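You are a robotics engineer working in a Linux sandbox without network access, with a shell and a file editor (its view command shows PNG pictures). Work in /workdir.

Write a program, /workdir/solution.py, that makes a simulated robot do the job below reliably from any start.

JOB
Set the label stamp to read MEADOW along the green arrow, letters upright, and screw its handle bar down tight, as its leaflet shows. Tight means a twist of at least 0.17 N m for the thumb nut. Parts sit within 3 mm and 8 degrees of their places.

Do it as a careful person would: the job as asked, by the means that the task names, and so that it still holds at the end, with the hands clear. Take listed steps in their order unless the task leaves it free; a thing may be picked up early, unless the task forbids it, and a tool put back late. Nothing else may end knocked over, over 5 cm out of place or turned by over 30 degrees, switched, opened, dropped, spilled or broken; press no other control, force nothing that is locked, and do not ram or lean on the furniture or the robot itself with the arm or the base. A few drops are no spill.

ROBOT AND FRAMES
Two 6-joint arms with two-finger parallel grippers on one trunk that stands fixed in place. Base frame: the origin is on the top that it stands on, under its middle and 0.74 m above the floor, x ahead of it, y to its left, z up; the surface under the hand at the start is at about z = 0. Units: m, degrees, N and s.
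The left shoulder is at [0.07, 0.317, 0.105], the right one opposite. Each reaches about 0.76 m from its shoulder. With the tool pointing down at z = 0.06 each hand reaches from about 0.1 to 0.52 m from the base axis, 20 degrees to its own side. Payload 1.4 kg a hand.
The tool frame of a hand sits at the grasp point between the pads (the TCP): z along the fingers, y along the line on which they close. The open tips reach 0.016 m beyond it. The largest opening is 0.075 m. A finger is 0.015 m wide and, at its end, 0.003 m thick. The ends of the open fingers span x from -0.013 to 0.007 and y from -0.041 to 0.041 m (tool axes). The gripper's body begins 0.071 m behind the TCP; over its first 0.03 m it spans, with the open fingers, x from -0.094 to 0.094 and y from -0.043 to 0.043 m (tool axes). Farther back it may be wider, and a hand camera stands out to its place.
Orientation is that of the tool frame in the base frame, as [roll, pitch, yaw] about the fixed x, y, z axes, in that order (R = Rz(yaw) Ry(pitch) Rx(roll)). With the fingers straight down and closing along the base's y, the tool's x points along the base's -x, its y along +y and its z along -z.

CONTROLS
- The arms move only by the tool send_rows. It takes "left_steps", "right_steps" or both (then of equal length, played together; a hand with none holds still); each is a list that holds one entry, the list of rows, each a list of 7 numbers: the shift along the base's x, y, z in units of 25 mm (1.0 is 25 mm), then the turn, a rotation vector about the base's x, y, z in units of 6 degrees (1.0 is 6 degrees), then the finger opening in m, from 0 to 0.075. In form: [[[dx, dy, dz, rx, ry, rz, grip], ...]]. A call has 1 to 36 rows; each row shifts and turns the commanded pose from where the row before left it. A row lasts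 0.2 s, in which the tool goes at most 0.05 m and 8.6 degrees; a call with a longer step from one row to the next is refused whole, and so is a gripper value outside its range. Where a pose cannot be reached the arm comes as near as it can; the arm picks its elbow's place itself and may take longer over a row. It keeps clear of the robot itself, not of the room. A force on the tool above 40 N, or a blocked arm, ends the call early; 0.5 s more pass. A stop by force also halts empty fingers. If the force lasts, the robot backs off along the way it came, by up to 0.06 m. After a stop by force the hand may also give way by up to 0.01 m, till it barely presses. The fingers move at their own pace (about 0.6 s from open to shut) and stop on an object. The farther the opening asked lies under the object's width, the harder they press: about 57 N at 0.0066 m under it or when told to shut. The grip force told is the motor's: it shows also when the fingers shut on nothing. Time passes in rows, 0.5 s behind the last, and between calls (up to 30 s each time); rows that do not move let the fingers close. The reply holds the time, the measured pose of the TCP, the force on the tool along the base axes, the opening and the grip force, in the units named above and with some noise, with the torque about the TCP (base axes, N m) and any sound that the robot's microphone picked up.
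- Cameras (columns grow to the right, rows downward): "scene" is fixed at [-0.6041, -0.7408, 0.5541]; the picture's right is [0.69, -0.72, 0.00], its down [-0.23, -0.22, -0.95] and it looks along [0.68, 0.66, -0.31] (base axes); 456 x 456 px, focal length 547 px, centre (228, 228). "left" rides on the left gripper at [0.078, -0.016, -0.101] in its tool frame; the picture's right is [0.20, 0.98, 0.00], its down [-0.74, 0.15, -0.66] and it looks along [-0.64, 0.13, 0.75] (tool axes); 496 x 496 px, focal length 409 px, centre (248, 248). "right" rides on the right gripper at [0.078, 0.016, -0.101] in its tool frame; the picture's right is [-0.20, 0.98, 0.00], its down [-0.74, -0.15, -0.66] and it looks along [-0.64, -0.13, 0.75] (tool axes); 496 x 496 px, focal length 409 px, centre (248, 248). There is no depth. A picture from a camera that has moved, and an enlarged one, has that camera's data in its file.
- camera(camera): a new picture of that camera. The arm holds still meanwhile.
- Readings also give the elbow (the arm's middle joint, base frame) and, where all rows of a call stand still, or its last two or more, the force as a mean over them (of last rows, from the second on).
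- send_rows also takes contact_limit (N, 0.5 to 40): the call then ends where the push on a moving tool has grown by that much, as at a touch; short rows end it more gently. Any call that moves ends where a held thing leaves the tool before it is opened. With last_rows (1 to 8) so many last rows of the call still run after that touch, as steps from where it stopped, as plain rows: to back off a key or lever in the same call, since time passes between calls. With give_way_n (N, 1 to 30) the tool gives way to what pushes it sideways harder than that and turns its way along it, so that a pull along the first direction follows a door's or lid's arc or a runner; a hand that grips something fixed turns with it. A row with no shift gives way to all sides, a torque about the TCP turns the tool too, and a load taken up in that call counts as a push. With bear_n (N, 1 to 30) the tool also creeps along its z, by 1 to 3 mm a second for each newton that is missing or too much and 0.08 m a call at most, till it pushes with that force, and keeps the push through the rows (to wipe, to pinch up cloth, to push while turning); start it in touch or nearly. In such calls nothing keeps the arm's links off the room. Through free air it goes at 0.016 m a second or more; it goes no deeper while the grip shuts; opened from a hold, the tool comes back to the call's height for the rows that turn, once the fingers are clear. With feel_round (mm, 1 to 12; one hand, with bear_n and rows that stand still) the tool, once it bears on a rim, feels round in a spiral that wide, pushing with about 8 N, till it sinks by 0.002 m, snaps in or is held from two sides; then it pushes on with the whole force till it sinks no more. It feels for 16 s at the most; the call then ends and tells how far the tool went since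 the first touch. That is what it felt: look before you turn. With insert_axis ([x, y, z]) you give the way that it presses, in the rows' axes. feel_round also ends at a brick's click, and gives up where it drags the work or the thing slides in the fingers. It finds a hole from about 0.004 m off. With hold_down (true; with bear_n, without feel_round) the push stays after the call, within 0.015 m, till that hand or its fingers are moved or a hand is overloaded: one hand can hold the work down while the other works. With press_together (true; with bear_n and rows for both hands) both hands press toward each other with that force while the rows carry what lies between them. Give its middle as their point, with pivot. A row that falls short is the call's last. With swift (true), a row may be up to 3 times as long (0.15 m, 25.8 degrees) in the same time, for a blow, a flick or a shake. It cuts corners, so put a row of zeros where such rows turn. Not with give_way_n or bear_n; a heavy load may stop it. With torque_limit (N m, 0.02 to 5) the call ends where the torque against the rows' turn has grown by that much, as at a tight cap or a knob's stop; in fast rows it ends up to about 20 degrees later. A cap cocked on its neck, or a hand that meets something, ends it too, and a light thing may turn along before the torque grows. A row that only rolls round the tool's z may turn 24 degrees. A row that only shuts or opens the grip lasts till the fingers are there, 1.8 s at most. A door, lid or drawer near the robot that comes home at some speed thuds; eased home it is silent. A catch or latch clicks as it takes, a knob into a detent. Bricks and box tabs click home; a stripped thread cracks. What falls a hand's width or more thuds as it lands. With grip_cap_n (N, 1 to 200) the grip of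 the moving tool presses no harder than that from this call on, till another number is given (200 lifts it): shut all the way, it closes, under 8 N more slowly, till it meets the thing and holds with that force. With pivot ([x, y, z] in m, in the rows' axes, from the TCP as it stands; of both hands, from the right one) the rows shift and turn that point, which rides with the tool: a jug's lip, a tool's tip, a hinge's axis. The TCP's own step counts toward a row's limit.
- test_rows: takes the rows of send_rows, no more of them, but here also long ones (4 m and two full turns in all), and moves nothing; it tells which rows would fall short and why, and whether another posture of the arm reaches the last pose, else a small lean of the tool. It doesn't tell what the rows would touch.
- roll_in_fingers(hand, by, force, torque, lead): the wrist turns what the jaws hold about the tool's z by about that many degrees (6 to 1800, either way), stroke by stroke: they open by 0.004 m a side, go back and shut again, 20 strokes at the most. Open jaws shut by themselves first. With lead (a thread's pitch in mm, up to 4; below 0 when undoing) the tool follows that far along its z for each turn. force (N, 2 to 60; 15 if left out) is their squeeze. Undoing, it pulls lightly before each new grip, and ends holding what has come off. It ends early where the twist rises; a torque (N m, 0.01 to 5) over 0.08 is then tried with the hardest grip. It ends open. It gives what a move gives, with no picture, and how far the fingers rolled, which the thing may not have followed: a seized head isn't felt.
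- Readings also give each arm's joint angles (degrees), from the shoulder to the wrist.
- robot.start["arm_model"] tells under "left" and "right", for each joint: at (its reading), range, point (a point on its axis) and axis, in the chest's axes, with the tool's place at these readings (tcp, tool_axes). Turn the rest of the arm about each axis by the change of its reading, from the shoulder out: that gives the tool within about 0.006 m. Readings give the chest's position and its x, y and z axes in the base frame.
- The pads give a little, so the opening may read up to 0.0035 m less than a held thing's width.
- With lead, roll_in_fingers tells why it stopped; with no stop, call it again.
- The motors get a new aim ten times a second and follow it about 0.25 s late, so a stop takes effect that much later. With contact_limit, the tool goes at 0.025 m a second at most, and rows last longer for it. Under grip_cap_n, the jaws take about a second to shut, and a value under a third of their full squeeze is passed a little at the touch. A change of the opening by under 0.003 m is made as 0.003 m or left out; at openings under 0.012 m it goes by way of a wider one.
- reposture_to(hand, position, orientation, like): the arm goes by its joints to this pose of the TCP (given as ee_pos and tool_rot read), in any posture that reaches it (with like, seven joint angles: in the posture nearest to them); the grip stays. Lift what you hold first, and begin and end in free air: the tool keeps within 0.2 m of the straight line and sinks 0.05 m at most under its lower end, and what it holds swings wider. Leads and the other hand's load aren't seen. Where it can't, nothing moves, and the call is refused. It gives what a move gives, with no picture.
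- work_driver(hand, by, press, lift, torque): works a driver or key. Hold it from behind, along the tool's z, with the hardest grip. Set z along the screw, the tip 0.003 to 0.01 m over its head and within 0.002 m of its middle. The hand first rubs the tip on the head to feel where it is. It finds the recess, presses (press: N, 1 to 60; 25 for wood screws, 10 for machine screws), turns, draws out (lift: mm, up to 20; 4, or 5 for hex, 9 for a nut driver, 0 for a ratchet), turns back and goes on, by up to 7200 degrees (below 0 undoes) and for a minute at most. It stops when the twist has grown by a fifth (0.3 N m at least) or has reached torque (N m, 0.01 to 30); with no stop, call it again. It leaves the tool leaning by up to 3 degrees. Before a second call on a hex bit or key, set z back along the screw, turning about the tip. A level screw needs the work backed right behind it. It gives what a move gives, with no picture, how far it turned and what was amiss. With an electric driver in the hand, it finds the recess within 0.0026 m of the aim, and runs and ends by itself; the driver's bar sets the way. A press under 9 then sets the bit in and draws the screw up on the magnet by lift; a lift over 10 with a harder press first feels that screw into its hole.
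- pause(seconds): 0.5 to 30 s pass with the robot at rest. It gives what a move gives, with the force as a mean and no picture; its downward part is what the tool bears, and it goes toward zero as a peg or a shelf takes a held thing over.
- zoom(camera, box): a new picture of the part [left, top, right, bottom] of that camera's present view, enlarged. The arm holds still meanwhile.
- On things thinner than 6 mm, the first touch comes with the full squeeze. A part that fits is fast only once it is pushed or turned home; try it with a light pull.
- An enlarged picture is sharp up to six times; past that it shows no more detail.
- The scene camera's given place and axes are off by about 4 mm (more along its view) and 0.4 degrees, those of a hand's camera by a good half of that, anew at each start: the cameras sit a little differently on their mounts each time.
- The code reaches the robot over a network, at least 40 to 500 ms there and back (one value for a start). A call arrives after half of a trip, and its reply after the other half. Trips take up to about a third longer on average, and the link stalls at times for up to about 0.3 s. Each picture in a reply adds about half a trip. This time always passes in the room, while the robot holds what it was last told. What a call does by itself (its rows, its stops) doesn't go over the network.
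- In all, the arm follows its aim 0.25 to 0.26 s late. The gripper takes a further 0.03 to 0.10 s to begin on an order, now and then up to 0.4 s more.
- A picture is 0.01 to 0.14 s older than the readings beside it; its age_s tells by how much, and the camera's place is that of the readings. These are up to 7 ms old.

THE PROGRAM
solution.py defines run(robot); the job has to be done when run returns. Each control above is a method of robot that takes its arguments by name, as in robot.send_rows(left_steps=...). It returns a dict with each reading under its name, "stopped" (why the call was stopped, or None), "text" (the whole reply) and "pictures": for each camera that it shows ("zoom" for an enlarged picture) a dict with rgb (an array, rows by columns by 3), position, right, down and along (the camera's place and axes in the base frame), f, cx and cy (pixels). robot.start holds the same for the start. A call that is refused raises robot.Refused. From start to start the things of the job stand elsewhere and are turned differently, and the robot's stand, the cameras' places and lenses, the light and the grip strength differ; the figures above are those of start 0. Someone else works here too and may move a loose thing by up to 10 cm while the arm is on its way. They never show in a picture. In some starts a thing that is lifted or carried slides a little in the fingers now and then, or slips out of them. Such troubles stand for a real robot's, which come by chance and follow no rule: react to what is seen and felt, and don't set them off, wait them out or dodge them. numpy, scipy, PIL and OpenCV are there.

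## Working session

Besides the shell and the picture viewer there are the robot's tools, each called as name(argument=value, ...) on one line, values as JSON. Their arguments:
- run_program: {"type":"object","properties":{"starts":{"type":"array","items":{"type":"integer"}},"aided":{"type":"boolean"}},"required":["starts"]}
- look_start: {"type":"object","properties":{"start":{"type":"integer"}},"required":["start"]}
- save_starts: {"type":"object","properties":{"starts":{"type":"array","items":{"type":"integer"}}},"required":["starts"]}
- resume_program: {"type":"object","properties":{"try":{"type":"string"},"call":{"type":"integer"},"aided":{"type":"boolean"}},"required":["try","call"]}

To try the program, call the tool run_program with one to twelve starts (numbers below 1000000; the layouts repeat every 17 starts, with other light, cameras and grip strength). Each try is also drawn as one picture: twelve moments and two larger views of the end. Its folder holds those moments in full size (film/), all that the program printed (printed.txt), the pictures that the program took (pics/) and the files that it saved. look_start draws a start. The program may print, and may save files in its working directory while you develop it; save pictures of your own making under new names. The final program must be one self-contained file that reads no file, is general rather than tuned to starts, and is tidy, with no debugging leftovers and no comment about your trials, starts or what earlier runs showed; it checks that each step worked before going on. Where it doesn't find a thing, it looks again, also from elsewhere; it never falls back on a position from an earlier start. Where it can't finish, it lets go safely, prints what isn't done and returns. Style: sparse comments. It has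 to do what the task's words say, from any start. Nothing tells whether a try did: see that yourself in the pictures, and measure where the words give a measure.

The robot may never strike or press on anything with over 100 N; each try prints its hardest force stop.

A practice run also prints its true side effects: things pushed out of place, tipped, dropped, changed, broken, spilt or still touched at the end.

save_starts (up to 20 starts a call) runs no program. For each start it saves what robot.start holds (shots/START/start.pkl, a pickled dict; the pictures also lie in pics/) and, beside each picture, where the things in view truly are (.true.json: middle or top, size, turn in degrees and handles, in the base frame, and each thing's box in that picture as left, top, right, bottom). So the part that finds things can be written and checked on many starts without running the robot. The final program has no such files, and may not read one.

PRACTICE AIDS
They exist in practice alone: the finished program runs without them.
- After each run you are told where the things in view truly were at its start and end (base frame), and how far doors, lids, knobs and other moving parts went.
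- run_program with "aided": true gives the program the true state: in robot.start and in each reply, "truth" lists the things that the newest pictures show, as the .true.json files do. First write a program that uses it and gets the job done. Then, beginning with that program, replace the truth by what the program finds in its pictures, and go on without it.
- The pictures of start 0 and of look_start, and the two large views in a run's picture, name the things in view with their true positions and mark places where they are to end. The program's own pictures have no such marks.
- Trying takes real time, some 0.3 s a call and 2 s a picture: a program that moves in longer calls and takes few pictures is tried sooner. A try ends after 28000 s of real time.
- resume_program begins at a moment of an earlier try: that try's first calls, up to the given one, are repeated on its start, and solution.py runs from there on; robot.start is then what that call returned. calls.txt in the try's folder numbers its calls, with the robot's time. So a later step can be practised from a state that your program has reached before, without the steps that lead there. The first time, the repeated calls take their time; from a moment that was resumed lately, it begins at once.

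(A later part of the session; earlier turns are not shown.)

```bash
cd /workdir && cat src/6_find.py
```

```text
# ---------------------------------------------------------------- searching the table

CELL = 0.004
TABLE = np.stack(np.meshgrid(np.arange(-0.1, 0.9, CELL), np.arange(-0.8, 0.8, CELL), [0.0], indexing="ij"), -1)[:, :, 0]
PLACES = TABLE[::5, ::5].reshape(-1, 3) + 0.015 * EZ
LOOKOUTS = np.array([[base, shoulder, elbow, -5, yaw, roll] for base in range(-90, 91, 15)
                     for shoulder, elbow in ((-25, 25), (-12, 10), (0, -2), (20, -28), (35, -45))
                     for yaw, roll in ((0, 0), (-10, 55), (10, -55), (-8, 105), (8, -105))], float)

# Large things from above: rectangles in mm, painted in turn with how much table, wood and other colours speak for them.
PATTERNS = {
    "frame": [((-140, 140, -62, 62), (0.7, 0, -0.7)), ((-114, 114, -36, 36), (-1, 0, 1))],
    "holder": [((-100, 100, -80, 80), (0, -1, 0)), ((-78, 78, -58, 58), (-1, 1, 0))],
    "bar": [((-122, 122, -36, 36), (0.1, -0.5, 0)), ((-100, 100, -14, 14), (-0.5, 1, 0))],
    "leaflet": [((-250, 250, -30, 0), (1, 0, 0)), ((-250, 250, 0, 50), (2, 0, 0)), ((-210, 210, 0, 50), (-1.5, 0, 0.5))],
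}


class Snapshot:
    """A wide picture sorted by colour, with the camera's cast taken off by the table's hue."""

    def __init__(self, view, mask):
        r, g, b = np.moveaxis(np.log(view.img + 6), 2, 0)
        self.view, self.mask, self.hue = view, mask, np.complex64(0.87 * (r - b) + 1j * (g - (r + b) / 2))
        table = (np.abs(self.hue.imag - 0.23) < 0.13) & (np.abs(self.hue.real) < 0.4) & (mask > 0)
        if table.mean() > 0.05:
            self.hue += HUES["table"] - np.median(self.hue.real[table]) - 1j * np.median(self.hue.imag[table])
        table = np.abs(self.hue - HUES["table"]) < 0.08
        wood = (np.abs(np.angle(self.hue / HUES["wood"])) < 0.5) & (np.abs(np.abs(self.hue) - 0.38) < 0.22)
        self.classes = np.uint8(np.dstack([table, wood, ~table & ~wood, mask]) * mask[..., None] * 255)

    def shows_table(self, P):
        """Whether a fair part of these points in the camera show the table; at the leaflet's drawings they do not."""
        uv = self.view.project(P)
        near = self.view.sample(uv[None], self.classes)[0][self.view.inside(uv)].sum(0)
        return near[0] > 0.25 * near[3]

    def blobs(self, camera, hue):
        """Points in the camera where a patch of this hue has about the size of a small part."""
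        share = self.hue / hue
        like = (np.abs(share) > 0.55) & (np.abs(np.angle(share)) < (0.24 if hue.real > 0 else 0.45))
        like = cv2.morphologyEx(np.uint8(like) * self.mask, cv2.MORPH_CLOSE, np.ones((7, 7)))
        _, _, stats, centres = cv2.connectedComponentsWithStats(like)
        for i in np.argsort(-stats[1:, 4]) + 1:
            ray = self.view.ray(centres[i])
            P = ray * (camera[2, 3] - 0.02) / max(-camera[2, :3] @ ray, 0.01)
            if norm(P) < 0.56 and 130 < stats[i, 4] * (P[2] / self.view.f / MM) ** 2 < 2000:
                yield P


def from_above(view, classes, camera, height, steepest=0.33):
    """The shares of table, wood, other colours and all that is seen, on the level plane at this height."""
    P = carry(inv(camera), TABLE + height * EZ)
    uv = view.project(P)
    seen = (P[..., 2] > 0.02) & view.inside(uv) & (camera[2, 3] - height > steepest * norm(P))
    return view.sample(np.clip(uv, -1, 1e4), classes) * np.float32(seen[..., None] / 255)


def match(top, pattern, step, turns=180):
    """The best few places of a pattern in a view from above, as (score, pose)."""
    half = int(np.hypot(*np.abs(pattern[0][0])[1:3]) * MM / CELL) + 8
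    padded = np.pad(np.float32(top[..., :3]), ((half, half), (half, half), (0, 0)))
    u, scores = np.arange(-half, half + 1) * CELL / MM, []
    for yaw in range(0, turns, step):
        kernel, w = np.zeros((len(u), len(u), 3), np.float32), (u[:, None] + 1j * u) * np.exp(-1j * yaw * DEG)
        for (x0, x1, y0, y1), weights in pattern:
            kernel[(x0 <= w.real) & (w.real < x1) & (y0 <= w.imag) & (w.imag < y1)] = weights
        scores.append(cv2.matchTemplate(padded, kernel, cv2.TM_CCORR) / kernel.max(2).sum())
    best, yaw = np.max(scores, 0), np.argmax(scores, 0) * step
    for _ in range(3):
        at = np.unravel_index(best.argmax(), best.shape)
        yield best[at], pose(rz(yaw[at]), TABLE[at])
        best[norm(TABLE - TABLE[at]) < 0.06] = 0


class Finder(Bench):
    LOOSE = np.diag([0.02] * 3 + [12 * DEG] * 3) ** 2

    def __init__(self, robot):
        super().__init__(robot)
        self.album, self.chart, self.blind, self.surveyed = [], np.zeros((*TABLE.shape[:2], 4)), True, False
        view = View(robot.start["pictures"]["scene"])
        shot = Snapshot(view, np.ones(view.rgb.shape[:2], np.uint8))
        self.widen_rim(from_above(view, shot.classes, view.told, 0, 0.2))

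    def widen_rim(self, top):
        table = cv2.morphologyEx(np.uint8(top[..., 0] > 0.5), cv2.MORPH_OPEN, np.ones((7, 7)))
        points = np.vstack([self.rim, TABLE[table > 0]])
        self.rim = points[ConvexHull(points[:, :2]).vertices]

    def open_part(self, arm, view, things=()):
        """The pixels that neither the gripper nor one of these things covers."""
        mask = np.ones(view.rgb.shape[:2], np.uint8)
        bodies = [carry(inv(arm.mount), solid.points) for solid in gripper_solids(arm.width)]
        bodies += [carry(inv(arm.camera()) @ t.pose, solid.points) for t in things for solid in t.shape.solids]
        for P in bodies:
            if P[:, 2].min() > 0.005:
                cv2.fillConvexPoly(mask, cv2.convexHull(np.int32(view.project(P))), 0)
        return cv2.erode(mask, np.ones((9, 9)))

    def coverage(self, camera, view, mask):
        """How well a small part would show at each place."""
        P = carry(inv(camera), PLACES)
        uv, distance = view.project(P), norm(P)
        u, v = np.int32(np.clip(uv, 0, view.size - 1)).T
        steep = np.clip((camera[2, 3] / distance - 0.42) / 0.2, 0, 1)
        return mask[v, u] * view.inside(uv, 25) * steep * np.clip((0.56 - distance) / 0.15, 0, 1)

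    def go_and_look(self, weight, used, arms=None):
        """Takes the arm and posture that show most of the weighted places."""
        ground, choices = self.ground(), []
        for arm in arms or self.arms:
            mask = cv2.erode(self.open_part(arm, arm.view), np.ones((31, 31)))
            poses, points = np.array([arm.tool(q) for q in LOOKOUTS]), self.swept(arm)
            free = (ground.room(poses, points, 20) > 0.03) & (ground.overhang(poses, points) == 0)
            for i in np.flatnonzero(free & (LOOKOUTS[:, 1] <= (0 if self.blind else 90))):
                way = np.abs(LOOKOUTS[i] - arm.q) @ [1, 1, 1, 0, 0, 0.4] + 150 * (arm is not self.active)
                gain = weight @ self.coverage(poses[i] @ arm.mount, arm.view, mask) / (200 + way)
                choices.append((gain * ((arm, i) not in used), arm, i))
        _, arm, i = max(choices, key=lambda choice: choice[0])
        used.add((arm, i))
        self.use(arm)
        arm.opening = arm.WIDE
        self.travel(arm, arm.tool(LOOKOUTS[i]))
        return arm

    def identify(self, arm, thing, views, groups, reach):
        """Tries groups of poses in turn and gives the first fit that is good in spite of its look-alikes, or None."""
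        def best(starts, reaches):
            fits = [Fit(views, thing.shape, X, X, self.LOOSE, reaches) for X in starts]
            return max(fits, key=lambda fit: fit.share if fit.share < 0.78 else 1 + (fit.share - 0.7) * fit.count)

        for poses in groups:
            starts = slide(views[0], thing.shape, inv(arm.camera()) @ poses, reach)
            if starts and starts[0][0] > 0.2:
                fit = best([X for _, X in starts[:5]], (reach // 7, reach // 10, 6, 4, 3, 2, 2))
                if fit.share > 0.45:
                    fit = best([fit.X @ twin for twin in TWINS[thing.kind]], (reach // 8, 6, 4, 3, 2, 2))
                if fit.share > 0.78 and fit.count > 0.45 * thing.shape.visible(fit.X)[:, 9].sum():
                    return fit
        return None

    def likely(self, arm, shot, thing, surround):
        """Whether the thing may lie amid these points: in reach, and on the table unless it fell onto something."""
        centre = surround.mean(0)
        fell = thing.last is not None and any(norm(t.centre - centre) < t.radius for t in self.standing(self.leaflet))
        near = centre[0] > -0.1 and min(norm(centre - a.chain.base) for a in self.arms) < 0.68
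        return near and (fell or shot.shows_table(carry(inv(arm.camera()), surround)))

    def spot_small(self, arm, shot, thing, zooms):
        """Gives the places where the thing may lie, if it is not made out at any."""
        camera, leads = arm.camera(), []
        for P in shot.blobs(camera, thing.hue):
            centre = carry(camera, P)
            if not self.likely(arm, shot, thing, centre + ring(0.03, 0, n=24)):
                continue
            if arm.tuned and any(norm(t.centre - centre) < 0.018 for t in self.standing(thing) if t.hue):
                continue
            key = next((key for key in zooms if norm(key - P) < 0.008), tuple(P))
            zooms[key] = zooms.get(key) or self.close_up(arm, shot.view, P, 0.035)
            self.screen(arm, [zooms[key]], thing, centre)
            groups = []
            for rest in thing.rests():
                head = carry(rest, [0, 0, thing.points[:, 2].max() - 0.007])
                at = camera[:3, 3] + (centre - camera[:3, 3]) * (camera[2, 3] - head[2]) / (camera[2, 3] - centre[2])
                turns = (0,) if thing.kind == "nut" and abs(rest[2, 2]) > 0.5 else range(0, 360, 15)
                groups.append([pose(rz(a), at) @ shift(*-head) @ rest for a in turns])
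            lying = groups[1] + groups[5] if thing.kind == "nut" else sum(groups[1:], [])
            fit = self.identify(arm, thing, [zooms[key]], [groups[0], lying], 120)
            same = [t for t in self.standing() if t.hue == thing.hue and not t.carrier]
            if fit and not any(self.recognise(arm, t, fit) for t in same) and self.adopt(arm, thing, fit):
                return []
            leads.append(centre)
        return leads

    def recognise(self, arm, thing, fit):
        """Whether the fit shows this known thing. A nut's spin cannot be seen, so it is taken over."""
        if thing.kind == "nut":
            D = inv(fit.X) @ inv(arm.camera()) @ thing.pose
            fit.spin(bearing(D[:3, 0]))
        return self.learn(arm, thing, fit, 30)

    def spot_large(self, arm, shot, thing):
        camera, leads = arm.camera(), []
        top = {"frame": PLATE_TOP, "holder": 18, "bar": BAR_THICK}[thing.kind] * MM
        for lift in (0, 0.04) if thing is self.bar and thing.last is not None else (0,):
            for score, X in match(from_above(shot.view, shot.classes, camera, top + lift), PATTERNS[thing.kind], 4):
                (x0, x1, y0, y1), _ = PATTERNS[thing.kind][0]
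                surround = carry(X, corners(np.linspace(x0, x1, 12), (y0, y1), (top / MM,)) * MM)
                if score < 0.3 or not self.likely(arm, shot, thing, surround):
                    continue
                self.screen(arm, [shot.view], thing, X[:3, 3])
                groups = [[shift(z=lift) @ X @ pose(rz(a + b)) @ rest for a in (-5, -2.5, 0, 2.5, 5) for b in (0, 180)]
                          for rest in thing.rests()[:1 if thing.last is None else 2]]
                fit = self.identify(arm, thing, [shot.view], groups, 42)
                if fit and self.adopt(arm, thing, fit):
                    return []
                leads += [X[:3, 3]] * int(score > 0.4)
        return leads

    def update_chart(self):
        """Lays the pictures so far on the table, by what is now known of the arms, and seeks the leaflet's foot."""
        self.chart[:] = 0
        for arm, q, classes in self.album:
            if arm.tuned:
                self.chart += from_above(arm.view, classes, arm.tool(q) @ arm.mount, 0)
        if arm.tuned:
            self.widen_rim(from_above(arm.view, classes, arm.camera(), 0, 0.5))
        score, X = next(match(self.chart / np.maximum(self.chart[..., 3:], 1), PATTERNS["leaflet"], 3, 360))
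        if score > 0.6:
            self.leaflet.put(X, 5 * MM, 2)
        self.blind &= not self.leaflet.known and len(self.album) < 14

    def look_round(self, arm):
        """Looks for all that is missing in a new picture. Gives how well each place showed, and leads to follow."""
        view, zooms = arm.see(), {}
        shot = Snapshot(view, self.open_part(arm, view))
        loose = [t for t in self.things if not t.carrier and t is not self.leaflet]
        for thing in loose:
            if thing.known and (arm.tuned or thing.radius > 0.05):
                if view.inside(view.project(carry(inv(arm.camera()), thing.centre)), 20):
                    self.sight(arm, thing, [view])
        leads = sum((self.spot_small(arm, shot, t, zooms) for t in loose if t.hue and not (t.known and arm.tuned)), [])
        leads += sum((self.spot_large(arm, shot, t) for t in loose if not t.hue and not t.known), [])
        leads = [p for p in leads if all(norm(p - t.centre) > 0.015 + 0.7 * t.radius for t in self.standing(self.leaflet))]
        if not self.surveyed:
            self.album.append((arm, arm.q, shot.classes))
            self.update_chart()
        mask = cv2.erode(self.open_part(arm, view, self.standing(self.leaflet)), np.ones((21, 21)))
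        return self.coverage(arm.camera(), view, mask), leads

    def around(self, point, radius):
        return np.exp(-0.5 * (norm((PLACES - point)[:, :2]) / radius) ** 2)

    def find(self, needed, wanted=()):
        """Looks from one place after another, first where a missing thing last was."""
        r = np.min([norm(PLACES - arm.chain.base) for arm in self.arms], axis=0)
        reachable = (r > 0.06) * np.clip((0.66 - r) / 0.1, 0, 1) * np.clip(PLACES[:, 0] / 0.1 + 0.2, 0.03, 1)
        unseen, leads, followed, used = np.ones(len(PLACES)), [], [], set()
        for count in range(45):
            missing = [t for t in (*needed, *(wanted if count < 18 else ())) if not t.known]
            if not missing:
                return
            weight = sum(np.exp(-(PLACES[:, 1] / 0.6) ** 4) if t.last is None else
                         0.01 + self.around(t.last, 0.07) + 0.1 * self.around(t.last, 0.2) for t in missing) / len(missing)
            leads = [p for p in leads if sum(norm(p - before) < 0.05 for before in followed) < 2][:1]
            followed += leads
            weight = reachable * weight * unseen + sum(4 * self.around(p, 0.06) for p in leads)
            try:
                arm = self.go_and_look(weight, used) if count else self.active
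            except Setback:
                continue
            shown, leads = self.look_round(arm)
            unseen *= 1 - 0.85 * shown
        if not all(t.known for t in needed):
            raise Setback("cannot find the " + ", the ".join(t.name for t in needed if not t.known))

    def survey(self):
        for arm in self.arms:
            for base in (0, -25, 25, -50):
                if arm.find_mount():
                    break
                self.travel(arm, arm.tool(arm.TUCKED + [base * arm.side, 0, 0, 0, 0, 0]))
        self.find([self.frame, *self.parts], [self.holder, self.leaflet])
        for arm in sorted(self.arms, key=lambda arm: arm is not self.active):
            used = set()
            for place in (-0.08, 0.08, 0):
                self.go_and_look(self.around(carry(self.frame.pose, place * EX), 0.06), used, [arm])
                self.look_round(arm)
        self.surveyed, self.blind = True, False

    def bare(self, points):
        """Whether the table was seen bare all round these points."""
        table = cv2.blur(np.float32(self.chart[..., 0] > 0.4 * self.chart[..., 3]), (15, 15))
        return table[tuple(np.int32((points - TABLE[0, 0])[:, :2] / CELL).T)] > 0.8
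```

```bash
cd /workdir && cat src/7_job.py
```

```text
# ---------------------------------------------------------------- picking up and setting down

class Handler(Finder):
    def stops(self, thing, ground, rests, step=30):
        """Poses in which the thing can be set down on free spots between the arms."""
        grid = np.array([shift(x, y) for x in np.arange(0.14, 0.47, 0.01) for y in np.arange(-0.35, 0.351, 0.01)])
        free = ground.room(grid, np.r_[ring(0.015, 0, n=6), ring(0.03, 0, n=10)], 6) > -1 * MM
        spots = []
        for p in sorted(grid[free & self.bare(grid[:, :3, 3]), :3, 3],
                        key=lambda p: max(norm(p - arm.chain.base) for arm in self.arms)):
            if all(norm(p - s) > 0.045 + 0.3 * abs(p[1]) for s in spots):
                spots.append(p)
        if not spots:
            raise Setback("no free spot on the table")
        stops = np.array([pose(rz(a), p) @ X for p in spots[:24] for a in range(0, 360, step) for X in rests])
        return stops[ground.room(stops, thing.bulk, 10) > -1 * MM]

    def plan(self, thing, goals, lift):
        """The arm and grasp to pick the thing with, and where it goes: a goal, or a stop on the table for a new grasp."""
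        grasps, ground = GRASPS[thing.kind], self.ground(thing)
        here = grasp_costs(self.arms, grasps, thing.pose[None], ground, 0.012, 0.6)[0] + thing.shunned
        there = 1.5 * grasp_costs(self.arms, grasps, goals, self.ground(thing, *self.blocks), lift)
        there[:, :, ~grasps.final] = np.inf
        stops, costs, checked = np.zeros((0, 4, 4)), None, set()
        while len(checked) < 60:
            direct, to_go = here + there.min(0), there.min(0)
            onward = np.full((1, *here.shape), np.inf)
            if direct.min() > 9 and costs is None:
                rests = thing.rests()[:1 if thing.pose[2, 2] > 0.7 else 6]
                stops = self.stops(thing, ground, rests, 90 if thing.kind == "nut" else 30)
                costs = grasp_costs(self.arms, grasps, stops, ground, 0.012)
            for _ in range(4 if len(stops) else 0):
                onward = costs + 6 + (costs + to_go).min((1, 2), keepdims=True)
                to_go = np.minimum(to_go, onward.min(0))
            total = np.minimum(direct, here + onward.min(0))
            a, k = np.unravel_index(total.argmin(), total.shape)
            if np.isinf(total[a, k]):
                break
            arm, last = self.arms[a], total[a, k] == direct[a, k]
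            i = (there if last else onward)[:, a, k].argmin()
            self.use(arm)
            arm.opening = grasps.width[k] + PLAY
            if (a, k) not in checked:
                checked.add((a, k))
                here[a, k] += arm.cramped(thing.pose @ grasps.poses[k])
            elif (a, k, last, i) not in checked:
                checked.add((a, k, last, i))
                (there if last else costs)[i, a, k] += arm.cramped((goals if last else stops)[i] @ grasps.poses[k])
            else:
                return (arm, k, i, None) if last else (arm, k, None, stops[i])
        for other in self.standing(self.frame, self.holder, self.leaflet, thing):
            if norm(other.centre - thing.centre) < 0.1 and not other.carrier:
                other.lose(other.centre)
        thing.lose(thing.centre)
        raise Setback(f"no grasp brings the {thing.name} to its place")

    def confirm(self, arm, thing, planned):
        if not self.sight(arm, thing, [arm.see()], 0.012):
            thing.lose(carry(planned, thing.middle))
            raise Setback(f"the {thing.name} is not where it was")
        distance, angle = apart(planned, thing.pose)
        if distance > 0.012 or angle > 8:
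            raise Setback(f"the {thing.name} has moved")

    def close_on(self, arm, T, force):
        arm.settle(T, 0.6 * TIP, 0.9 * MM)
        if norm(arm.miss(T, 0.6 * TIP, arm.q)[:3]) > 5 * MM:
            raise Setback(f"the {arm.hand} hand does not get to its place")
        arm.grip(0, grip_cap_n=force)

    def pick(self, arm, thing, k):
        grasps, planned = GRASPS[thing.kind], thing.pose
        grasp, width = grasps.poses[k], grasps.width[k]
        self.use(arm)
        arm.opening = width + PLAY
        self.travel(arm, arm.tool(arm.rise(planned @ grasp, 0.04)[-1]))
        self.confirm(arm, thing, planned)
        tried = np.outer([a is arm for a in self.arms], norm((grasps.poses - grasp).reshape(-1, 16)) < 0.3)
        thing.shunned = thing.shunned + 2.0 * tried
        T = thing.pose @ grasp
        arm.follow([*arm.rise(T, 0.025)[::-1], arm.joints(T)], 0.012)
        self.confirm(arm, thing, planned)
        self.close_on(arm, thing.pose @ grasp, grasps.force)
        if not width - 0.006 < arm.width < width + 0.004:
            thing.lose(thing.centre)
            raise Setback(f"missed the {thing.name}")
        arm.load, arm.grasp, arm.hold = thing, grasp, inv(arm.tool()) @ thing.pose
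        arm.hold[1, 3] -= carry(arm.hold, thing.middle)[1]
        arm.follow(arm.rise(arm.tool(), 0.03), 0.012)
        self.check_hold(arm)
        thing.shunned = thing.shunned - 2.0 * tried

    def release(self, arm):
        thing, arm.load = arm.load, None
        if thing:
            thing.put(arm.tool() @ arm.hold, 3 * MM, 4, 2 * MM, 3)
        arm.grip(max(arm.width, 0.024) + 0.016)
        arm.follow(arm.rise(arm.tool(), 0.033), 0.012)

    def set_down(self, arm, X, sure=True):
        thing = arm.load
        self.travel(arm, arm.tool(arm.rise(X @ inv(arm.hold), 0.03)[-1]))
        self.check_hold(arm, sure)
        T = X @ inv(arm.hold)
        T[2, 3] += max(2 * MM - carry(T, self.swept(arm)[:-len(thing.bulk)])[:, 2].min(), 0)
        arm.follow([*arm.rise(T, 0.02)[::-1], *arm.line(shift(z=-3 * MM) @ T, T)], 0.006, press=True)
        self.release(arm)
        thing.put(thing.flat(thing.pose), 3 * MM, 4)
        self.confirm(arm, thing, thing.pose)

    def put_aside(self, arm):
        """Sets the load down on a free spot: flat if the hand can, else as it hangs."""
        thing, ground = arm.load, self.ground()
        hanging = ry(-10) @ DOWN @ arm.hold[:3, :3]
        hanging = pose(hanging, -hanging @ thing.middle)
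        stops = self.stops(thing, ground, [*thing.rests(), shift(z=-carry(hanging, thing.points)[:, 2].min()) @ hanging])
        lifted = shift(z=4 * MM) @ stops
        costs = grasp_costs([arm], Grasps([inv(arm.hold)], arm.width), lifted, ground, 0.012, 0.6)[:, 0, 0]
        costs += 5 * (stops[:, 2, 2] < 0.7) + 30 * (np.abs(stops[:, 2, :3]).max(1) < 0.995)
        costs += 10 * norm(stops[:, :3, 3] - arm.tool()[:3, 3])
        if not np.isfinite(costs).any():
            raise Setback(f"nowhere to put the {thing.name}")
        self.set_down(arm, stops[costs.argmin()], False)

    def free_hands(self):
        """After a setback: sets down what a hand still holds, and lifts the open hand off."""
        arm = self.active
        arm.note(self.robot.pause(seconds=1))
        try:
            self.check_grip(arm)
        except Setback:
            pass
        if arm.load:
            self.put_aside(arm)
        elif not arm.opening:
            self.release(arm)

    def fetch(self, thing, places, lift):
        """Gets the thing into a hand, in a grasp that reaches one of the places, given in the frame."""
        for _ in range(6):
            arm, k, goal, stop = self.plan(thing, self.frame.pose @ places, lift)
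            self.pick(arm, thing, k)
            if stop is None:
                return arm, places[goal]
            self.set_down(arm, stop)
        raise Setback(f"found no good grasp of the {thing.name}")


# ---------------------------------------------------------------- the job

class Job(Handler):
    # The torque reading at which a nut is left; it includes the wrist's friction.
    TIGHT = 0.36
    NUT_SEAT = (COLLAR_TOP + BAR_THICK) * MM

    def __init__(self, robot):
        super().__init__(robot)
        self.proofread, self.tight = False, []

    def see_stamp(self, arm, views):
        """Takes the frame, and the bar once it is on, as landmarks."""
        return any([self.sight(arm, t, views) for t in (self.frame, self.bar) if t is self.frame or t.carrier])

    def sits(self, arm, thing, place, view, height):
        """Whether the thing shows on this place in the frame; if so, it is taken to ride there from now on."""
        thing.put(place, 0.6 * MM, 3, 4 * MM, 3, self.frame)
        if self.sight(arm, thing, self.with_close_up(arm, thing, view)[-1:]):
            d = gap(place, thing.seat)
            if norm(d[:2]) < 2 * MM and -8 * MM < d[2] < height and norm(d[3:5 if thing.kind == "nut" else 6]) < 6 * DEG:
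                return True
        thing.lose(thing.centre)
        return False

    def with_close_up(self, arm, thing, view):
        P = carry(inv(arm.camera()), thing.centre)
        return [view] if thing is self.bar else [view, self.close_up(arm, view, P, thing.radius + 0.016)]

    def line_up(self, arm, entry, clear, within):
        """Holds the load just over its entry pose, given in the frame, so that the shoulder alone lowers it there."""
        def target():
            return self.frame.pose @ entry @ inv(arm.hold)

        self.travel(arm, arm.tool(arm.rise(target(), clear)[-1]))
        for attempt in range(6):
            if not self.see_stamp(arm, self.check_hold(arm)):
                self.frame.loosen(2 * MM, 1)
                raise Setback("cannot make out the frame")
            distance, angle = apart(inv(arm.hold), arm.grasp)
            if distance > 8 * MM or angle > 12:
                raise Setback(f"the {arm.load.name} has slid in the fingers")
            if attempt == 0:
                arm.follow(arm.line(shift(z=5 * MM) @ target()), 0.008)
            if arm.settle(target(), arm.hold[:3, 3], within * (1 + attempt / 4), 5 * MM) and attempt:
                break
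        if norm(arm.miss(target(), arm.hold[:3, 3], arm.q)[:2]) > 3.5 * MM:
            raise Setback(f"cannot line the {arm.load.name} up")
        return target()

    def push(self, arm, T, depth):
        """Lowers the load from over its entry at T by depth and presses it home; gives how far short it stays."""
        point, home = arm.hold[:3, 3], shift(z=-depth) @ T
        q = arm.q.copy()
        while arm.miss(T, point, q)[2] < 3 * MM:
            q[1] += 0.05
        arm.follow([q, *arm.line(shift(z=-8 * MM) @ home, arm.tool(q))], 0.004, press=True)
        for size in (0.8, 1.5, 2.2):
            if -arm.miss(home, point, arm.q)[2] < 2 * MM:
                break
            aim, turn = arm.aim, np.linspace(0, 4 * np.pi, 17)
            arm.send([aim + size * np.array([0, 0.4, 0, np.sin(a), np.cos(a), 2 * np.sin(a / 2)]) for a in turn] + [aim])
        self.frame.loosen(0.7 * MM, 0.3)
        self.check_hold(arm, False)
        return (inv(self.frame.pose) @ arm.tool() @ arm.hold)[2, 3]

    def insert(self, thing, places, depth, clear, height=1.6 * MM):
        """Brings the thing down by depth onto one of the places, given in the frame, and checks that it sits there."""
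        self.find([self.frame, thing])
        place = min(places, key=lambda place: sum(apart(self.frame.pose @ place, thing.pose)))
        if apart(self.frame.pose @ place, thing.pose)[0] < 0.008:
            if self.inspect([(thing, place)], height):
                return
            self.find([thing])
        arm, place = self.fetch(thing, places, depth + 0.008)
        for _ in range(3):
            T = self.line_up(arm, shift(z=depth) @ place, clear, 0.5 * MM)
            if self.push(arm, T, depth) < place[2, 3] + 4 * MM:
                break
            arm.follow(arm.rise(arm.tool(), 0.025), 0.008)
        else:
            raise Setback(f"the {thing.name} does not go in")
        self.release(arm)
        view = arm.see()
        self.see_stamp(arm, [view])
        if not self.sits(arm, thing, place, view, height):
            raise Setback(f"the {thing.name} does not sit right")

    def inspect(self, seats, height):
        """Looks from up to three places whether each thing sits on its place."""
        used = set()
        for _ in range(3):
            arm = self.go_and_look(sum(self.around((self.frame.pose @ X)[:3, 3], 0.04) for _, X in seats), used)
            view = arm.see()
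            if self.see_stamp(arm, [view]):
                seats = [(thing, place) for thing, place in seats if not self.sits(arm, thing, place, view, height)]
            if not seats:
                return True
        return False

    def pocket(self, block):
        return shift((self.blocks.index(block) - 2.5) * POCKET_PITCH * MM, 0, -SHANK * MM)

    def set_letter(self, block):
        self.insert(block, self.pocket(block)[None], SHANK * MM, 0.022)

    def read_word(self):
        self.proofread = self.inspect([(block, self.pocket(block)) for block in self.blocks], 2.2 * MM)

    def set_bar(self):
        places = np.array([pose(rz(a), COLLAR_TOP * MM * EZ) for a in (0, 180)])
        self.insert(self.bar, places, (STUD_TOP - COLLAR_TOP) * MM, 0.015)

    def set_nut(self, nut):
        taken = [np.sign(other.seat[0, 3]) for other in self.nuts if other.carrier]
        places = [pose(rz(a), np.array([side * STUD_X, 0, STUD_TOP - 8]) * MM)
                  for side in (-1, 1) if side not in taken for a in range(0, 360, 15)]
        self.insert(nut, np.array(places), 8 * MM, 0.015, 4 * MM)

    def circle(self, nut):
        """The arm that can go farthest round the nut, and its tool poses there in clockwise order."""
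        ground, choices = self.ground(nut), []
        for lean in (0, 10, 20, 30):
            poses = np.array([tool_pose(-h, lean, 9 * MM * EZ, 4.5 * MM) for h in range(0, 360, 4)])
            costs = grasp_costs(self.arms, Grasps(poses, 24.6 * MM), self.upright(nut)[None], ground, 0.01)[0]
            for arm, blocked in zip(self.arms, np.isinf(costs)):
                order = np.roll(np.arange(len(poses)), -blocked.argmax())
                arc = max(np.split(order, np.flatnonzero(blocked[order])), key=len)[3:-2]
                choices.append((len(arc) * (1 - lean / 45) + 5 * (arm is self.active), arm, poses[arc]))
        _, arm, poses = max(choices, key=lambda choice: choice[0])
        if len(poses) < 12:
            raise Setback(f"cannot turn the {nut.name}")
        return arm, poses

    def see_nut(self, arm, nut):
        """Measures how far down its stud the nut is."""
        self.frame.loosen(0.5 * MM, 0.2)
        nut.loosen(0.15 * MM, 0, 0.6 * MM, 0.5)
        views = self.with_close_up(arm, nut, arm.see())
        self.see_stamp(arm, views)
        if not self.sight(arm, nut, views[-1:]):
            nut.lose(nut.centre)
            raise Setback(f"the {nut.name} is not on its stud")

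    def upright(self, nut):
        return pose(self.frame.pose[:3, :3], nut.pose[:3, 3])

    def screw(self, nut):
        """Runs the nut down in long, light strokes, then tightens it in short ones with a hard grip."""
        arm, grasps = self.circle(nut)
        self.use(arm)
        arm.opening, snug = 0.042, nut in self.tight
        rolls = arm.joints(self.upright(nut) @ grasps)[:, 5]
        middle = min(np.abs(rolls - 16).argmin(), len(grasps) - 9)
        T = self.upright(nut) @ grasps[middle if snug else 0]
        self.travel(arm, arm.tool(arm.rise(T, 0.025)[-1]))
        self.see_nut(arm, nut)
        for _ in range(50):
            path, first = arm.joints(self.upright(nut) @ grasps), middle if snug else 0
            at = np.abs(path[:, 5] - arm.q[5]).argmin()
            arm.follow(path[np.linspace(at, first, abs(at - first) + 1).round().astype(int)], 0.04 if at != first else 0.01)
            arm.take_aim()
            self.see_nut(arm, nut)
            self.close_on(arm, self.upright(nut) @ grasps[first], 200 if snug else 10)
            if not 0.02 < arm.width < 0.028:
                raise Setback(f"missed the {nut.name}")
            path, down = arm.joints(self.upright(nut) @ grasps), nut.seat[2, 3] < self.NUT_SEAT + 2 * MM
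            if snug:
                twist = self.tighten(arm, arm.joints(self.upright(nut) @ grasps[first:first + 9]))
            else:
                twist = arm.twist if arm.follow(path, torque_limit=0.1) else 0.2
            arm.grip(0.042)
            if snug and twist >= self.TIGHT:
                self.release(arm)
                if not down:
                    raise Setback(f"the {nut.name} jams before it is down")
                return self.tight.append(nut)
            snug = down and twist > 0.12
        raise Setback(f"the {nut.name} does not tighten")

    def tighten(self, arm, path):
        """Turns on in small steps till two readings in a row are high enough; gives the last twist."""
        steps = np.linspace(0, len(path) - 1, 2 * len(path) - 1)[1:]
        path = np.array([np.interp(steps, range(len(path)), column) for column in (path - path[0] + arm.q).T]).T
        for aim in arm.ahead(path)[0]:
            arm.send([aim] * 2)
            twist = arm.twist
            if twist >= self.TIGHT:
                arm.note(self.robot.pause(seconds=0.5))
                twist = (twist + arm.twist) / 2
            if twist >= self.TIGHT or arm.width < 0.0215:
                break
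        return twist

    def left_to_do(self):
        """The open steps in their order, as (words, action, arguments)."""
        steps = [(not self.surveyed, "finding the parts", self.survey)]
        steps += [(not b.carrier, f"setting the {b.name}", self.set_letter, b) for b in self.blocks]
        steps += [(not self.proofread, "checking the word", self.read_word),
                  (not self.bar.carrier, "laying the handle bar on", self.set_bar)]
        for nut in self.nuts:
            steps += [(not nut.carrier, f"putting the {nut.name} on", self.set_nut, nut),
                      (nut not in self.tight, f"tightening the {nut.name}", self.screw, nut)]
        if self.tight:
            first = self.tight[0]
            steps += [(self.tight.count(first) < 2, f"checking that the {first.name} is still tight", self.screw, first)]
        return [step[1:] for step in steps if step[0]]

    def attempt(self, action, *arguments):
        try:
            action(*arguments)
            return True
        except (Setback, self.robot.Refused) as setback:
            print("Setback:", setback)
            for arm in self.arms:
                arm.aim = arm.aim if isinstance(setback, Setback) else None
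            return False

    def work(self):
        tries = Counter()
        while self.left_to_do() and not any(arm.load for arm in self.arms):
            words, *step = self.left_to_do()[0]
            tries[words] += 1
            if tries[words] > 12:
                break
            if not self.attempt(*step):
                any(self.attempt(self.free_hands) for _ in range(3))
        for arm in sorted(self.arms, key=lambda arm: arm is not self.active):
            if arm.load:
                self.attempt(self.release, arm)
            self.attempt(self.park, arm)
        left = [words for words, *_ in self.left_to_do()]
        print("Not done: " + "; ".join(left) if left else "Done: the stamp reads MEADOW and both thumb nuts are tight.")


def run(robot):
    Job(robot).work()
```

```bash
cd /workdir && cat dev/t_plan.py dev/hooks.py dev/truth.py dev/x6.py dev/x10.py /tmp/sub.py; ls dev runs | head -150
```

```text
import sys,glob,pickle,json,time
SRC=sys.argv[1]
for f in sorted(glob.glob(SRC+'/[0-9]_*.py')): exec(open(f).read())
exec(open('/workdir/dev/truth.py').read())
np.set_printoptions(linewidth=220,suppress=True,precision=0)
class R: pass
Arm.cramped=lambda s,T:0.0
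Bench.use=lambda s,a:None
Finder.bare=lambda s,P:np.ones(len(P),bool)
def ease(q): return -2-max(-25-q[2],0)**2/75-q[3]
for s in range(17):
    r=R(); r.start=pickle.load(open(f'/workdir/shots/{s}/start.pkl','rb'))
    T=[]
    for f in ('scene','left','right'):
        for t in json.load(open(f'/workdir/shots/{s}/pics/000_{f}.true.json'))['things']:
            if not any(u['name']==t['name'] and u['centre']==t['centre'] for u in T): T.append(t)
    job=Job(r)
    try: from_truth(job,T)
    except IndexError: print(s,'incomplete'); continue
    out=[]
    for b in job.blocks:
        if not b.known: continue
        goals=job.frame.pose@job.pocket(b)[None]
        try: arm,k,i,stop=job.plan(b,goals,SHANK*MM+.008)
        except Setback as e: out.append('FAIL'); continue
        g=GRASPS['block'].poses[k]; q=arm.joints(b.pose@g); e=ease(q)
        h=arm.rise(b.pose@g,.04)[-1]
        out.append(f"{arm.hand[0]}{'S' if stop is not None else ''}({q[2]:.0f},{q[3]:.0f}|{e:.0f},{ease(h):.0f}"+(f">{ease(arm.joints(shift(z=.022)@goals[0]@g)):.0f})" if stop is None else ')'))
        b.put(job.pocket(b),MM,1,carrier=job.frame)
    print(s,' '.join(out),flush=True)

# ======== dev hooks
import pickle, time, traceback
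np.set_printoptions(linewidth=200, suppress=True, precision=2)
LOG=[]; NPIC=[0]; RB=[None]
def slim(r):
    r=dict(r); r.pop('arm_model',None)
    if r.get('pictures'): r['pictures']={k:{**p,'rgb':cv2.imencode('.png',np.asarray(p['rgb']))[1]} for k,p in r['pictures'].items()}
    return r
class Proxy:
    def __init__(s,r): s._r=r; s.start=r.start; s.Refused=r.Refused; s.n=0; s.t=0; s.truth=r.start.get('truth'); s.last=r.start; RB[0]=s
    def __getattr__(s,name):
        f=getattr(s._r,name)
        def call(**k):
            r=f(**k); s.n+=1; s.t=r.get('t',s.t); s.last=r
            if r.get('pictures'): NPIC[0]+=1; s.truth=r.get('truth')
            LOG.append(('call',s.n,name,k,slim(r)))
            if r.get('stopped'): say('STOPPED',name,r['stopped'])
            if name=='send_rows' and 'out of reach' in r['text']: say('SHORT',[l for l in r['text'].split('\n') if 'out of reach' in l])
            if name=='send_rows' and ('sound' in r['text'] or 'heard' in r['text']): say('SOUND',[l for l in r['text'].split('\n') if 'sound' in l or 'heard' in l])
            return r
        return call
TRACE=[]
def say(*a): TRACE.append(' '.join(map(str,(f'[{RB[0].n} {RB[0].t:.0f}s]',*a))))
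def print(*a): say('PRINT',*a)
import builtins
def dump(): pickle.dump((RB[0].start,LOG),open('log.pkl','wb')); open('trace.txt','w').write('\n'.join(TRACE)+'\n')
def g6(d): return np.r_[d[:3]/MM,d[3:]/DEG]
def draw(v,items,s=2):
    im=cv2.resize(v.rgb[...,::-1],None,fx=s,fy=s,interpolation=cv2.INTER_CUBIC)
    for sh,X in items:
        rows,uv,n=v.edges(sh,X)
        if not len(rows): continue
        d,st=v.measure(rows,uv,n,2)
        for u,a,b in zip(uv,d,st):
            col=(0,255,0) if b>.3 and abs(a)<.6 else (0,255,255) if b>.3 and abs(a)<1.2 else (0,0,255)
            cv2.circle(im,tuple(np.int32(((u+.5)*s-.5)*16)),20,col,-1,cv2.LINE_AA,4)
    return im
_fit=Fit.__init__
def _f(s,views,shape,*a,**k): s.views,s.shape=views,shape; _fit(s,views,shape,*a,**k); FITS.append(s); del FITS[:-12]
FITS=[]; Fit.__init__=_f
def snap(fit,tag): cv2.imwrite(f'd{RB[0].n:04d}_{tag}.jpg'.replace(' ',''),draw(fit.views[-1],[(fit.shape,fit.X)],1.5),[cv2.IMWRITE_JPEG_QUALITY,75])
VERB=1
def wrap_(cls,name,after=None,before=None):
    if not hasattr(cls,name): return
    f=getattr(cls,name)
    def g(s,*a,**k):
        st=before(s,*a,**k) if before else None
        try: r=f(s,*a,**k)
        except Setback:
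            if name=='check_hold' and FITS: say('holdfail',[round(x.share,2) for x in FITS[-6:]]); snap(max(FITS[-6:],key=lambda x:x.share),'hold_FAIL')
            raise
        if after: after(s,r,st,*a,**k)
        return r
    setattr(cls,name,g)
def _lb(s,arm,thing,fit,*a):
    X,H=s.belief.expect(arm,thing); return g6(gap(X,fit.X))
def _la(s,r,st,arm,thing,fit,*a):
    LOG.append(('learn',RB[0].n,arm.hand,thing.name,s.things.index(thing),arm.q.copy(),arm.slack.copy(),fit.X,getattr(fit,'info',None),fit.share,r,arm.mount,thing.pose if thing.known else None,arm.width))
    say('see',arm.hand[0],thing.name,'ok' if r else 'FAIL',f'{fit.share:.2f} n{fit.count:.0f}',st.round(1)); snap(fit,thing.name.replace(' ','')+('' if r else '_FAIL'))
wrap_(Bench,'learn',_la,_lb)
def _ha(s,r,st,arm,*a):
    f=[f for f in FITS if np.allclose(arm.mount@f.X,arm.hold) and f.views[0] is r[-1]]
    if not f: say('hold-unseen',[round(x.share,2) for x in FITS[-7:]]); snap(FITS[-7:][0],'hold_UNSEEN'); return
    f=f[-1]
    LOG.append(('hold',RB[0].n,arm.hand,arm.load.name,f.X,f.share,arm.width,arm.mount))
    D=arm.hold@inv(st); say('hold',arm.load.name,f'{f.share:.2f} n{f.count:.0f} w{arm.width/MM:.1f}',((carry(arm.hold,arm.load.middle)-carry(st,arm.load.middle))/MM).round(1),(unrot(D[:3,:3])/DEG).round(1)); snap(f,'hold')
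wrap_(Bench,'check_hold',_ha,lambda s,arm,*a:arm.hold.copy())
wrap_(Arm,'settle',lambda s,r,st,T,p,w,above=0,**k:say('settle',RB[0].n-st[0],'moves',st[1].round(1),'->',g6(s.miss(T,p,s.q)).round(1)),lambda s,T,p,*a,**k:(RB[0].n,g6(s.miss(T,p,s.q))))
def _fa(s,r,st,path,*a,**k): LOG.append(('follow',RB[0].n,s.hand,st,np.array(path[-1]),s.q.copy(),a,k,s.lag.copy()))
wrap_(Arm,'follow',_fa,lambda s,*a,**k:s.q.copy())
wrap_(Job,'push',lambda s,r,st,arm,*a,**k:say('push z',round(r/MM,1),'calls',RB[0].n-st,RB[0].last.get(arm.hand+'_contact_force')),lambda s,*a,**k:RB[0].n)
def _pa(s,r,st,thing,*a,**k):
    arm,k,goal,stop=r; T=thing.pose@GRASPS[thing.kind].poses[k]
    say('PLAN',thing.name,arm.hand,'at',thing.centre.round(3),'up',thing.pose[2,:3].round(1),'head',round(bearing(-T[:3,0])),'lean',round(np.degrees(np.arcsin(-T[2,0]))),'goal' if stop is None else ('stop',stop[:2,3].round(2),stop[2,:3].round(1)),f'{time.time()-st:.1f}s')
wrap_(Handler,'plan',_pa,lambda *a,**k:time.time())
_sb=Setback.__init__
def _s(s,*a): _sb(s,*a); say('SETBACK',*a)
Setback.__init__=_s
def _ia(s,r,st,dq): LOG.append(('inch',RB[0].n,s.hand,st,dq,s.q-st,s.trim.copy()))
wrap_(Arm,'inch',_ia,lambda s,*a,**k:s.q.copy())

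def _sa(s,r,st,arm,thing,views,*a):
    F=[f for f in FITS[-3:] if f.views is views and f.shape is thing.shape]
    if not r and F:
        f=max(F,key=lambda f:f.share); say('sightfail',arm.hand[0],thing.name,f'{f.share:.2f} n{f.count:.0f}'); snap(f,thing.name+'_NOSIGHT')
wrap_(Bench,'sight',_sa)
wrap_(Job,'sits',lambda s,r,st,arm,thing,place,*a:say('SITS',thing.name,r,g6(gap(place,thing.seat)).round(1) if r else (s.belief.x[thing.part][:3]/MM).round(1)))
wrap_(Job,'see_nut',lambda s,r,st,arm,nut:say('NUT',(nut.seat[:3,3]/MM).round(1)))
wrap_(Arm,'barred',lambda s,r,st,path:r and say('barred',s.hand,len(path),r[:8],np.round(path[-1]),RB[0].last['text'].split('(')[-1][:70]))
def _ida(s,r,st,arm,thing,views,*a):
    if r is None and FITS and FITS[-1].views is views:
        f=max([f for f in FITS if f.views is views],key=lambda f:f.share); say('noid',thing.name,f'{f.share:.2f} n{f.count:.0f}')
        if f.share>.55: snap(f,thing.name+'_NOID')
wrap_(Finder,'identify',_ida)
wrap_(Bench,'adopt',lambda s,r,st,arm,thing,fit:say('ADOPT',thing.name,r,*((thing.centre.round(3),thing.pose[2,:3].round(2),round(bearing(thing.pose[:3,0]))) if r else ())))
wrap_(Finder,'go_and_look',lambda s,r,st,*a:say('lookout',r.hand,r.q.round()))
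wrap_(Job,'tighten',lambda s,r,st,arm,path:say('tighten',round(r,2),'turned',round(st[0]-arm.q[5],1),'w',arm.width,[e[4][arm.hand+'_wrist_torque'][2] for e in LOG[st[1]:] if e[0]=='call']),lambda s,arm,path:(arm.q[5],len(LOG)))
wrap_(Job,'circle',lambda s,r,st,nut:say('circle',r[0].hand,len(r[1])*4,'lean',round(np.degrees(np.arccos(-r[1][0][2,2])))))
wrap_(Job,'attempt',None,lambda s,action,*a:say('STEP',action.__name__,*[getattr(x,'name',getattr(x,'hand','')) for x in a]))
def _ma(s,r,st): LOG.append(('mount',s.hand,s.mount)); say('mount',s.hand,r,round(FITS[-1].share,2),g6(gap(st,s.mount)).round(1))
wrap_(Arm,'find_mount',_ma,lambda s:s.mount)
def from_truth(job,T):
    by=lambda n:[t for t in T if t['name']==n]
    P=lambda t,z=0:pose(rz(t['yaw']),[*t['centre'][:2],z])
    job.frame.put(P(by('stamp frame')[0],PLATE_TOP*MM),3*MM,1)
    job.holder.put(P(by('letter holder')[0]),3*MM,1)
    job.leaflet.put(P(by('stamp leaflet')[0])@shift(y=-.0965),3*MM,1)
    job.bar.put(P(by('handle bar')[0]),3*MM,1)
    for b,t in zip(job.blocks,by('letter block')): b.put(P(t),3*MM,1)
    for b,t in zip(job.nuts,by('thumb nut')): b.put(P(t),3*MM,1)
def calib(job):
    for arm in job.arms:
        m=arm.mount; say('mount',arm.find_mount(),g6(gap(m,arm.mount)))
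    for arm in job.arms[::-1]:
        job.use(arm)
        az=bearing(job.frame.centre-arm.chain.base); d=norm((job.frame.centre-arm.chain.base)[:2])
        for da,roll,sh in ((0,0,15),(12,-45,20),(-12,45,20)):
            q=np.array([az+da,sh,-10,-15,0,roll*0.0+(-da*3)]); job.travel(arm,arm.tool(q))
            v=arm.see()
            for t in (job.frame,*job.parts):
                uv=v.project(carry(inv(arm.camera()),t.centre))
                if v.inside(uv,30) and uv[1]<260: job.sight(arm,t,[v] if t.radius>.05 else [job.close_up(arm,v,carry(inv(arm.camera()),t.centre),.06)])
        say(arm.hand,job.belief.x[arm.part][:18])
def run(robot):
    robot=Proxy(robot); t0=time.time()
    try:
        job=Job(robot); job.work()
        say('leaflet',job.leaflet.known and (job.leaflet.pose[:2,3].round(3),round(bearing(job.leaflet.pose[:3,0]))),'holder',job.holder.known)
    except Exception: say('CRASH',traceback.format_exc())
    dump()
    builtins.print(f'calls {robot.n} pics {NPIC[0]} real {time.time()-t0:.0f}s cpu {time.process_time():.0f}s rss {__import__("resource").getrusage(0).ru_maxrss>>10}MB')
    for l in [l for l in TRACE if 'PRINT' in l or 'CRASH' in l][-4:]: builtins.print(l[-300:])
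import random
def inject(job):
    rnd=random.Random(str(job.robot.start['right_ee_pos']))
    plan={rnd.choice(job.blocks[:3]).name:rnd.uniform(.3,.9),rnd.choice(job.blocks[3:]).name:rnd.uniform(.8,1),'handle bar':rnd.uniform(.1,.6),'thumb nut 1':rnd.uniform(.7,1)}
    say('INJECT plan',plan)
    follow=Arm.follow
    def f(arm,path,pace=0.04,press=False,**o):
        if arm.load and arm.load.name in plan and pace>=0.02 and len(path)>15:
            u=plan.pop(arm.load.name); follow(arm,path[:max(1,int(u*len(path)))],pace)
            say('INJECT drop',arm.load.name,carry(arm.tool()@arm.hold,arm.load.middle).round(3),'in frame',carry(inv(job.frame.pose)@arm.tool()@arm.hold,arm.load.middle).round(3))
            arm.grip(0.06); arm.grip(0); arm.aim=None
            raise Setback('injected slip')
        return follow(arm,path,pace,press,**o)
    Arm.follow=f
def run(robot):
    robot=Proxy(robot); t0=time.time()
    try:
        job=Job(robot); inject(job); job.work()
    except Exception: say('CRASH',traceback.format_exc())
    dump()
    builtins.print(f'calls {robot.n} pics {NPIC[0]} real {time.time()-t0:.0f}s cpu {time.process_time():.0f}s')
    for l in [l for l in TRACE if 'PRINT' in l or 'CRASH' in l][-3:]: builtins.print(l[-300:])
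def sub(f,a,b,n=1):
    p=f if '/' in f else '/workdir/src/'+f
    s=open(p).read(); assert s.count(a)>=1,(f,a); open(p,'w').write(s.replace(a,b) if n==0 else s.replace(a,b,n))
dev:
a2.py
aims.py
base.py
cal.py
dbg.py
drift.py
e1.py
e2.py
e3.py
e4.py
fol.py
geo.py
hooks.py
k2.py
kin.py
layouts.py
off.py
old_models.py
src_v1
stat.py
stray.py
t_find.py
t_hold.py
t_plan.py
truth.py
v2.py
x1.py
x10.py
x2.py
x3.py
x4.py
x5.py
x6.py
x7.py
x8.py
x9.py

runs:
002_start1
003_start11
004_start11
005_start12
005_start16
005_start2
005_start5
006_start2
007_start15
008_start13
009_start5
010_start2
010_start5
011_start2
012_start2
013_start1
013_start6
013_start9
014_start17
014_start20
014_start21
014_start24
014_start25
014_start29
014_start31
014_start33
015_start17
015_start29
015_start31
015_start5
016_start5
017_start17
017_start21
017_start25
017_start29
017_start5
018_start25
019_start17
020_start35
020_start36
020_start37
020_start40
020_start41
020_start42
020_start43
020_start44
020_start45
020_start47
020_start49
020_start50
021_start52
021_start53
021_start57
021_start59
021_start62
021_start64
022_start41
022_start62
022_start64
023_start41
023_start64
024_start68
024_start72
024_start75
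024_start77
024_start80
024_start82
```

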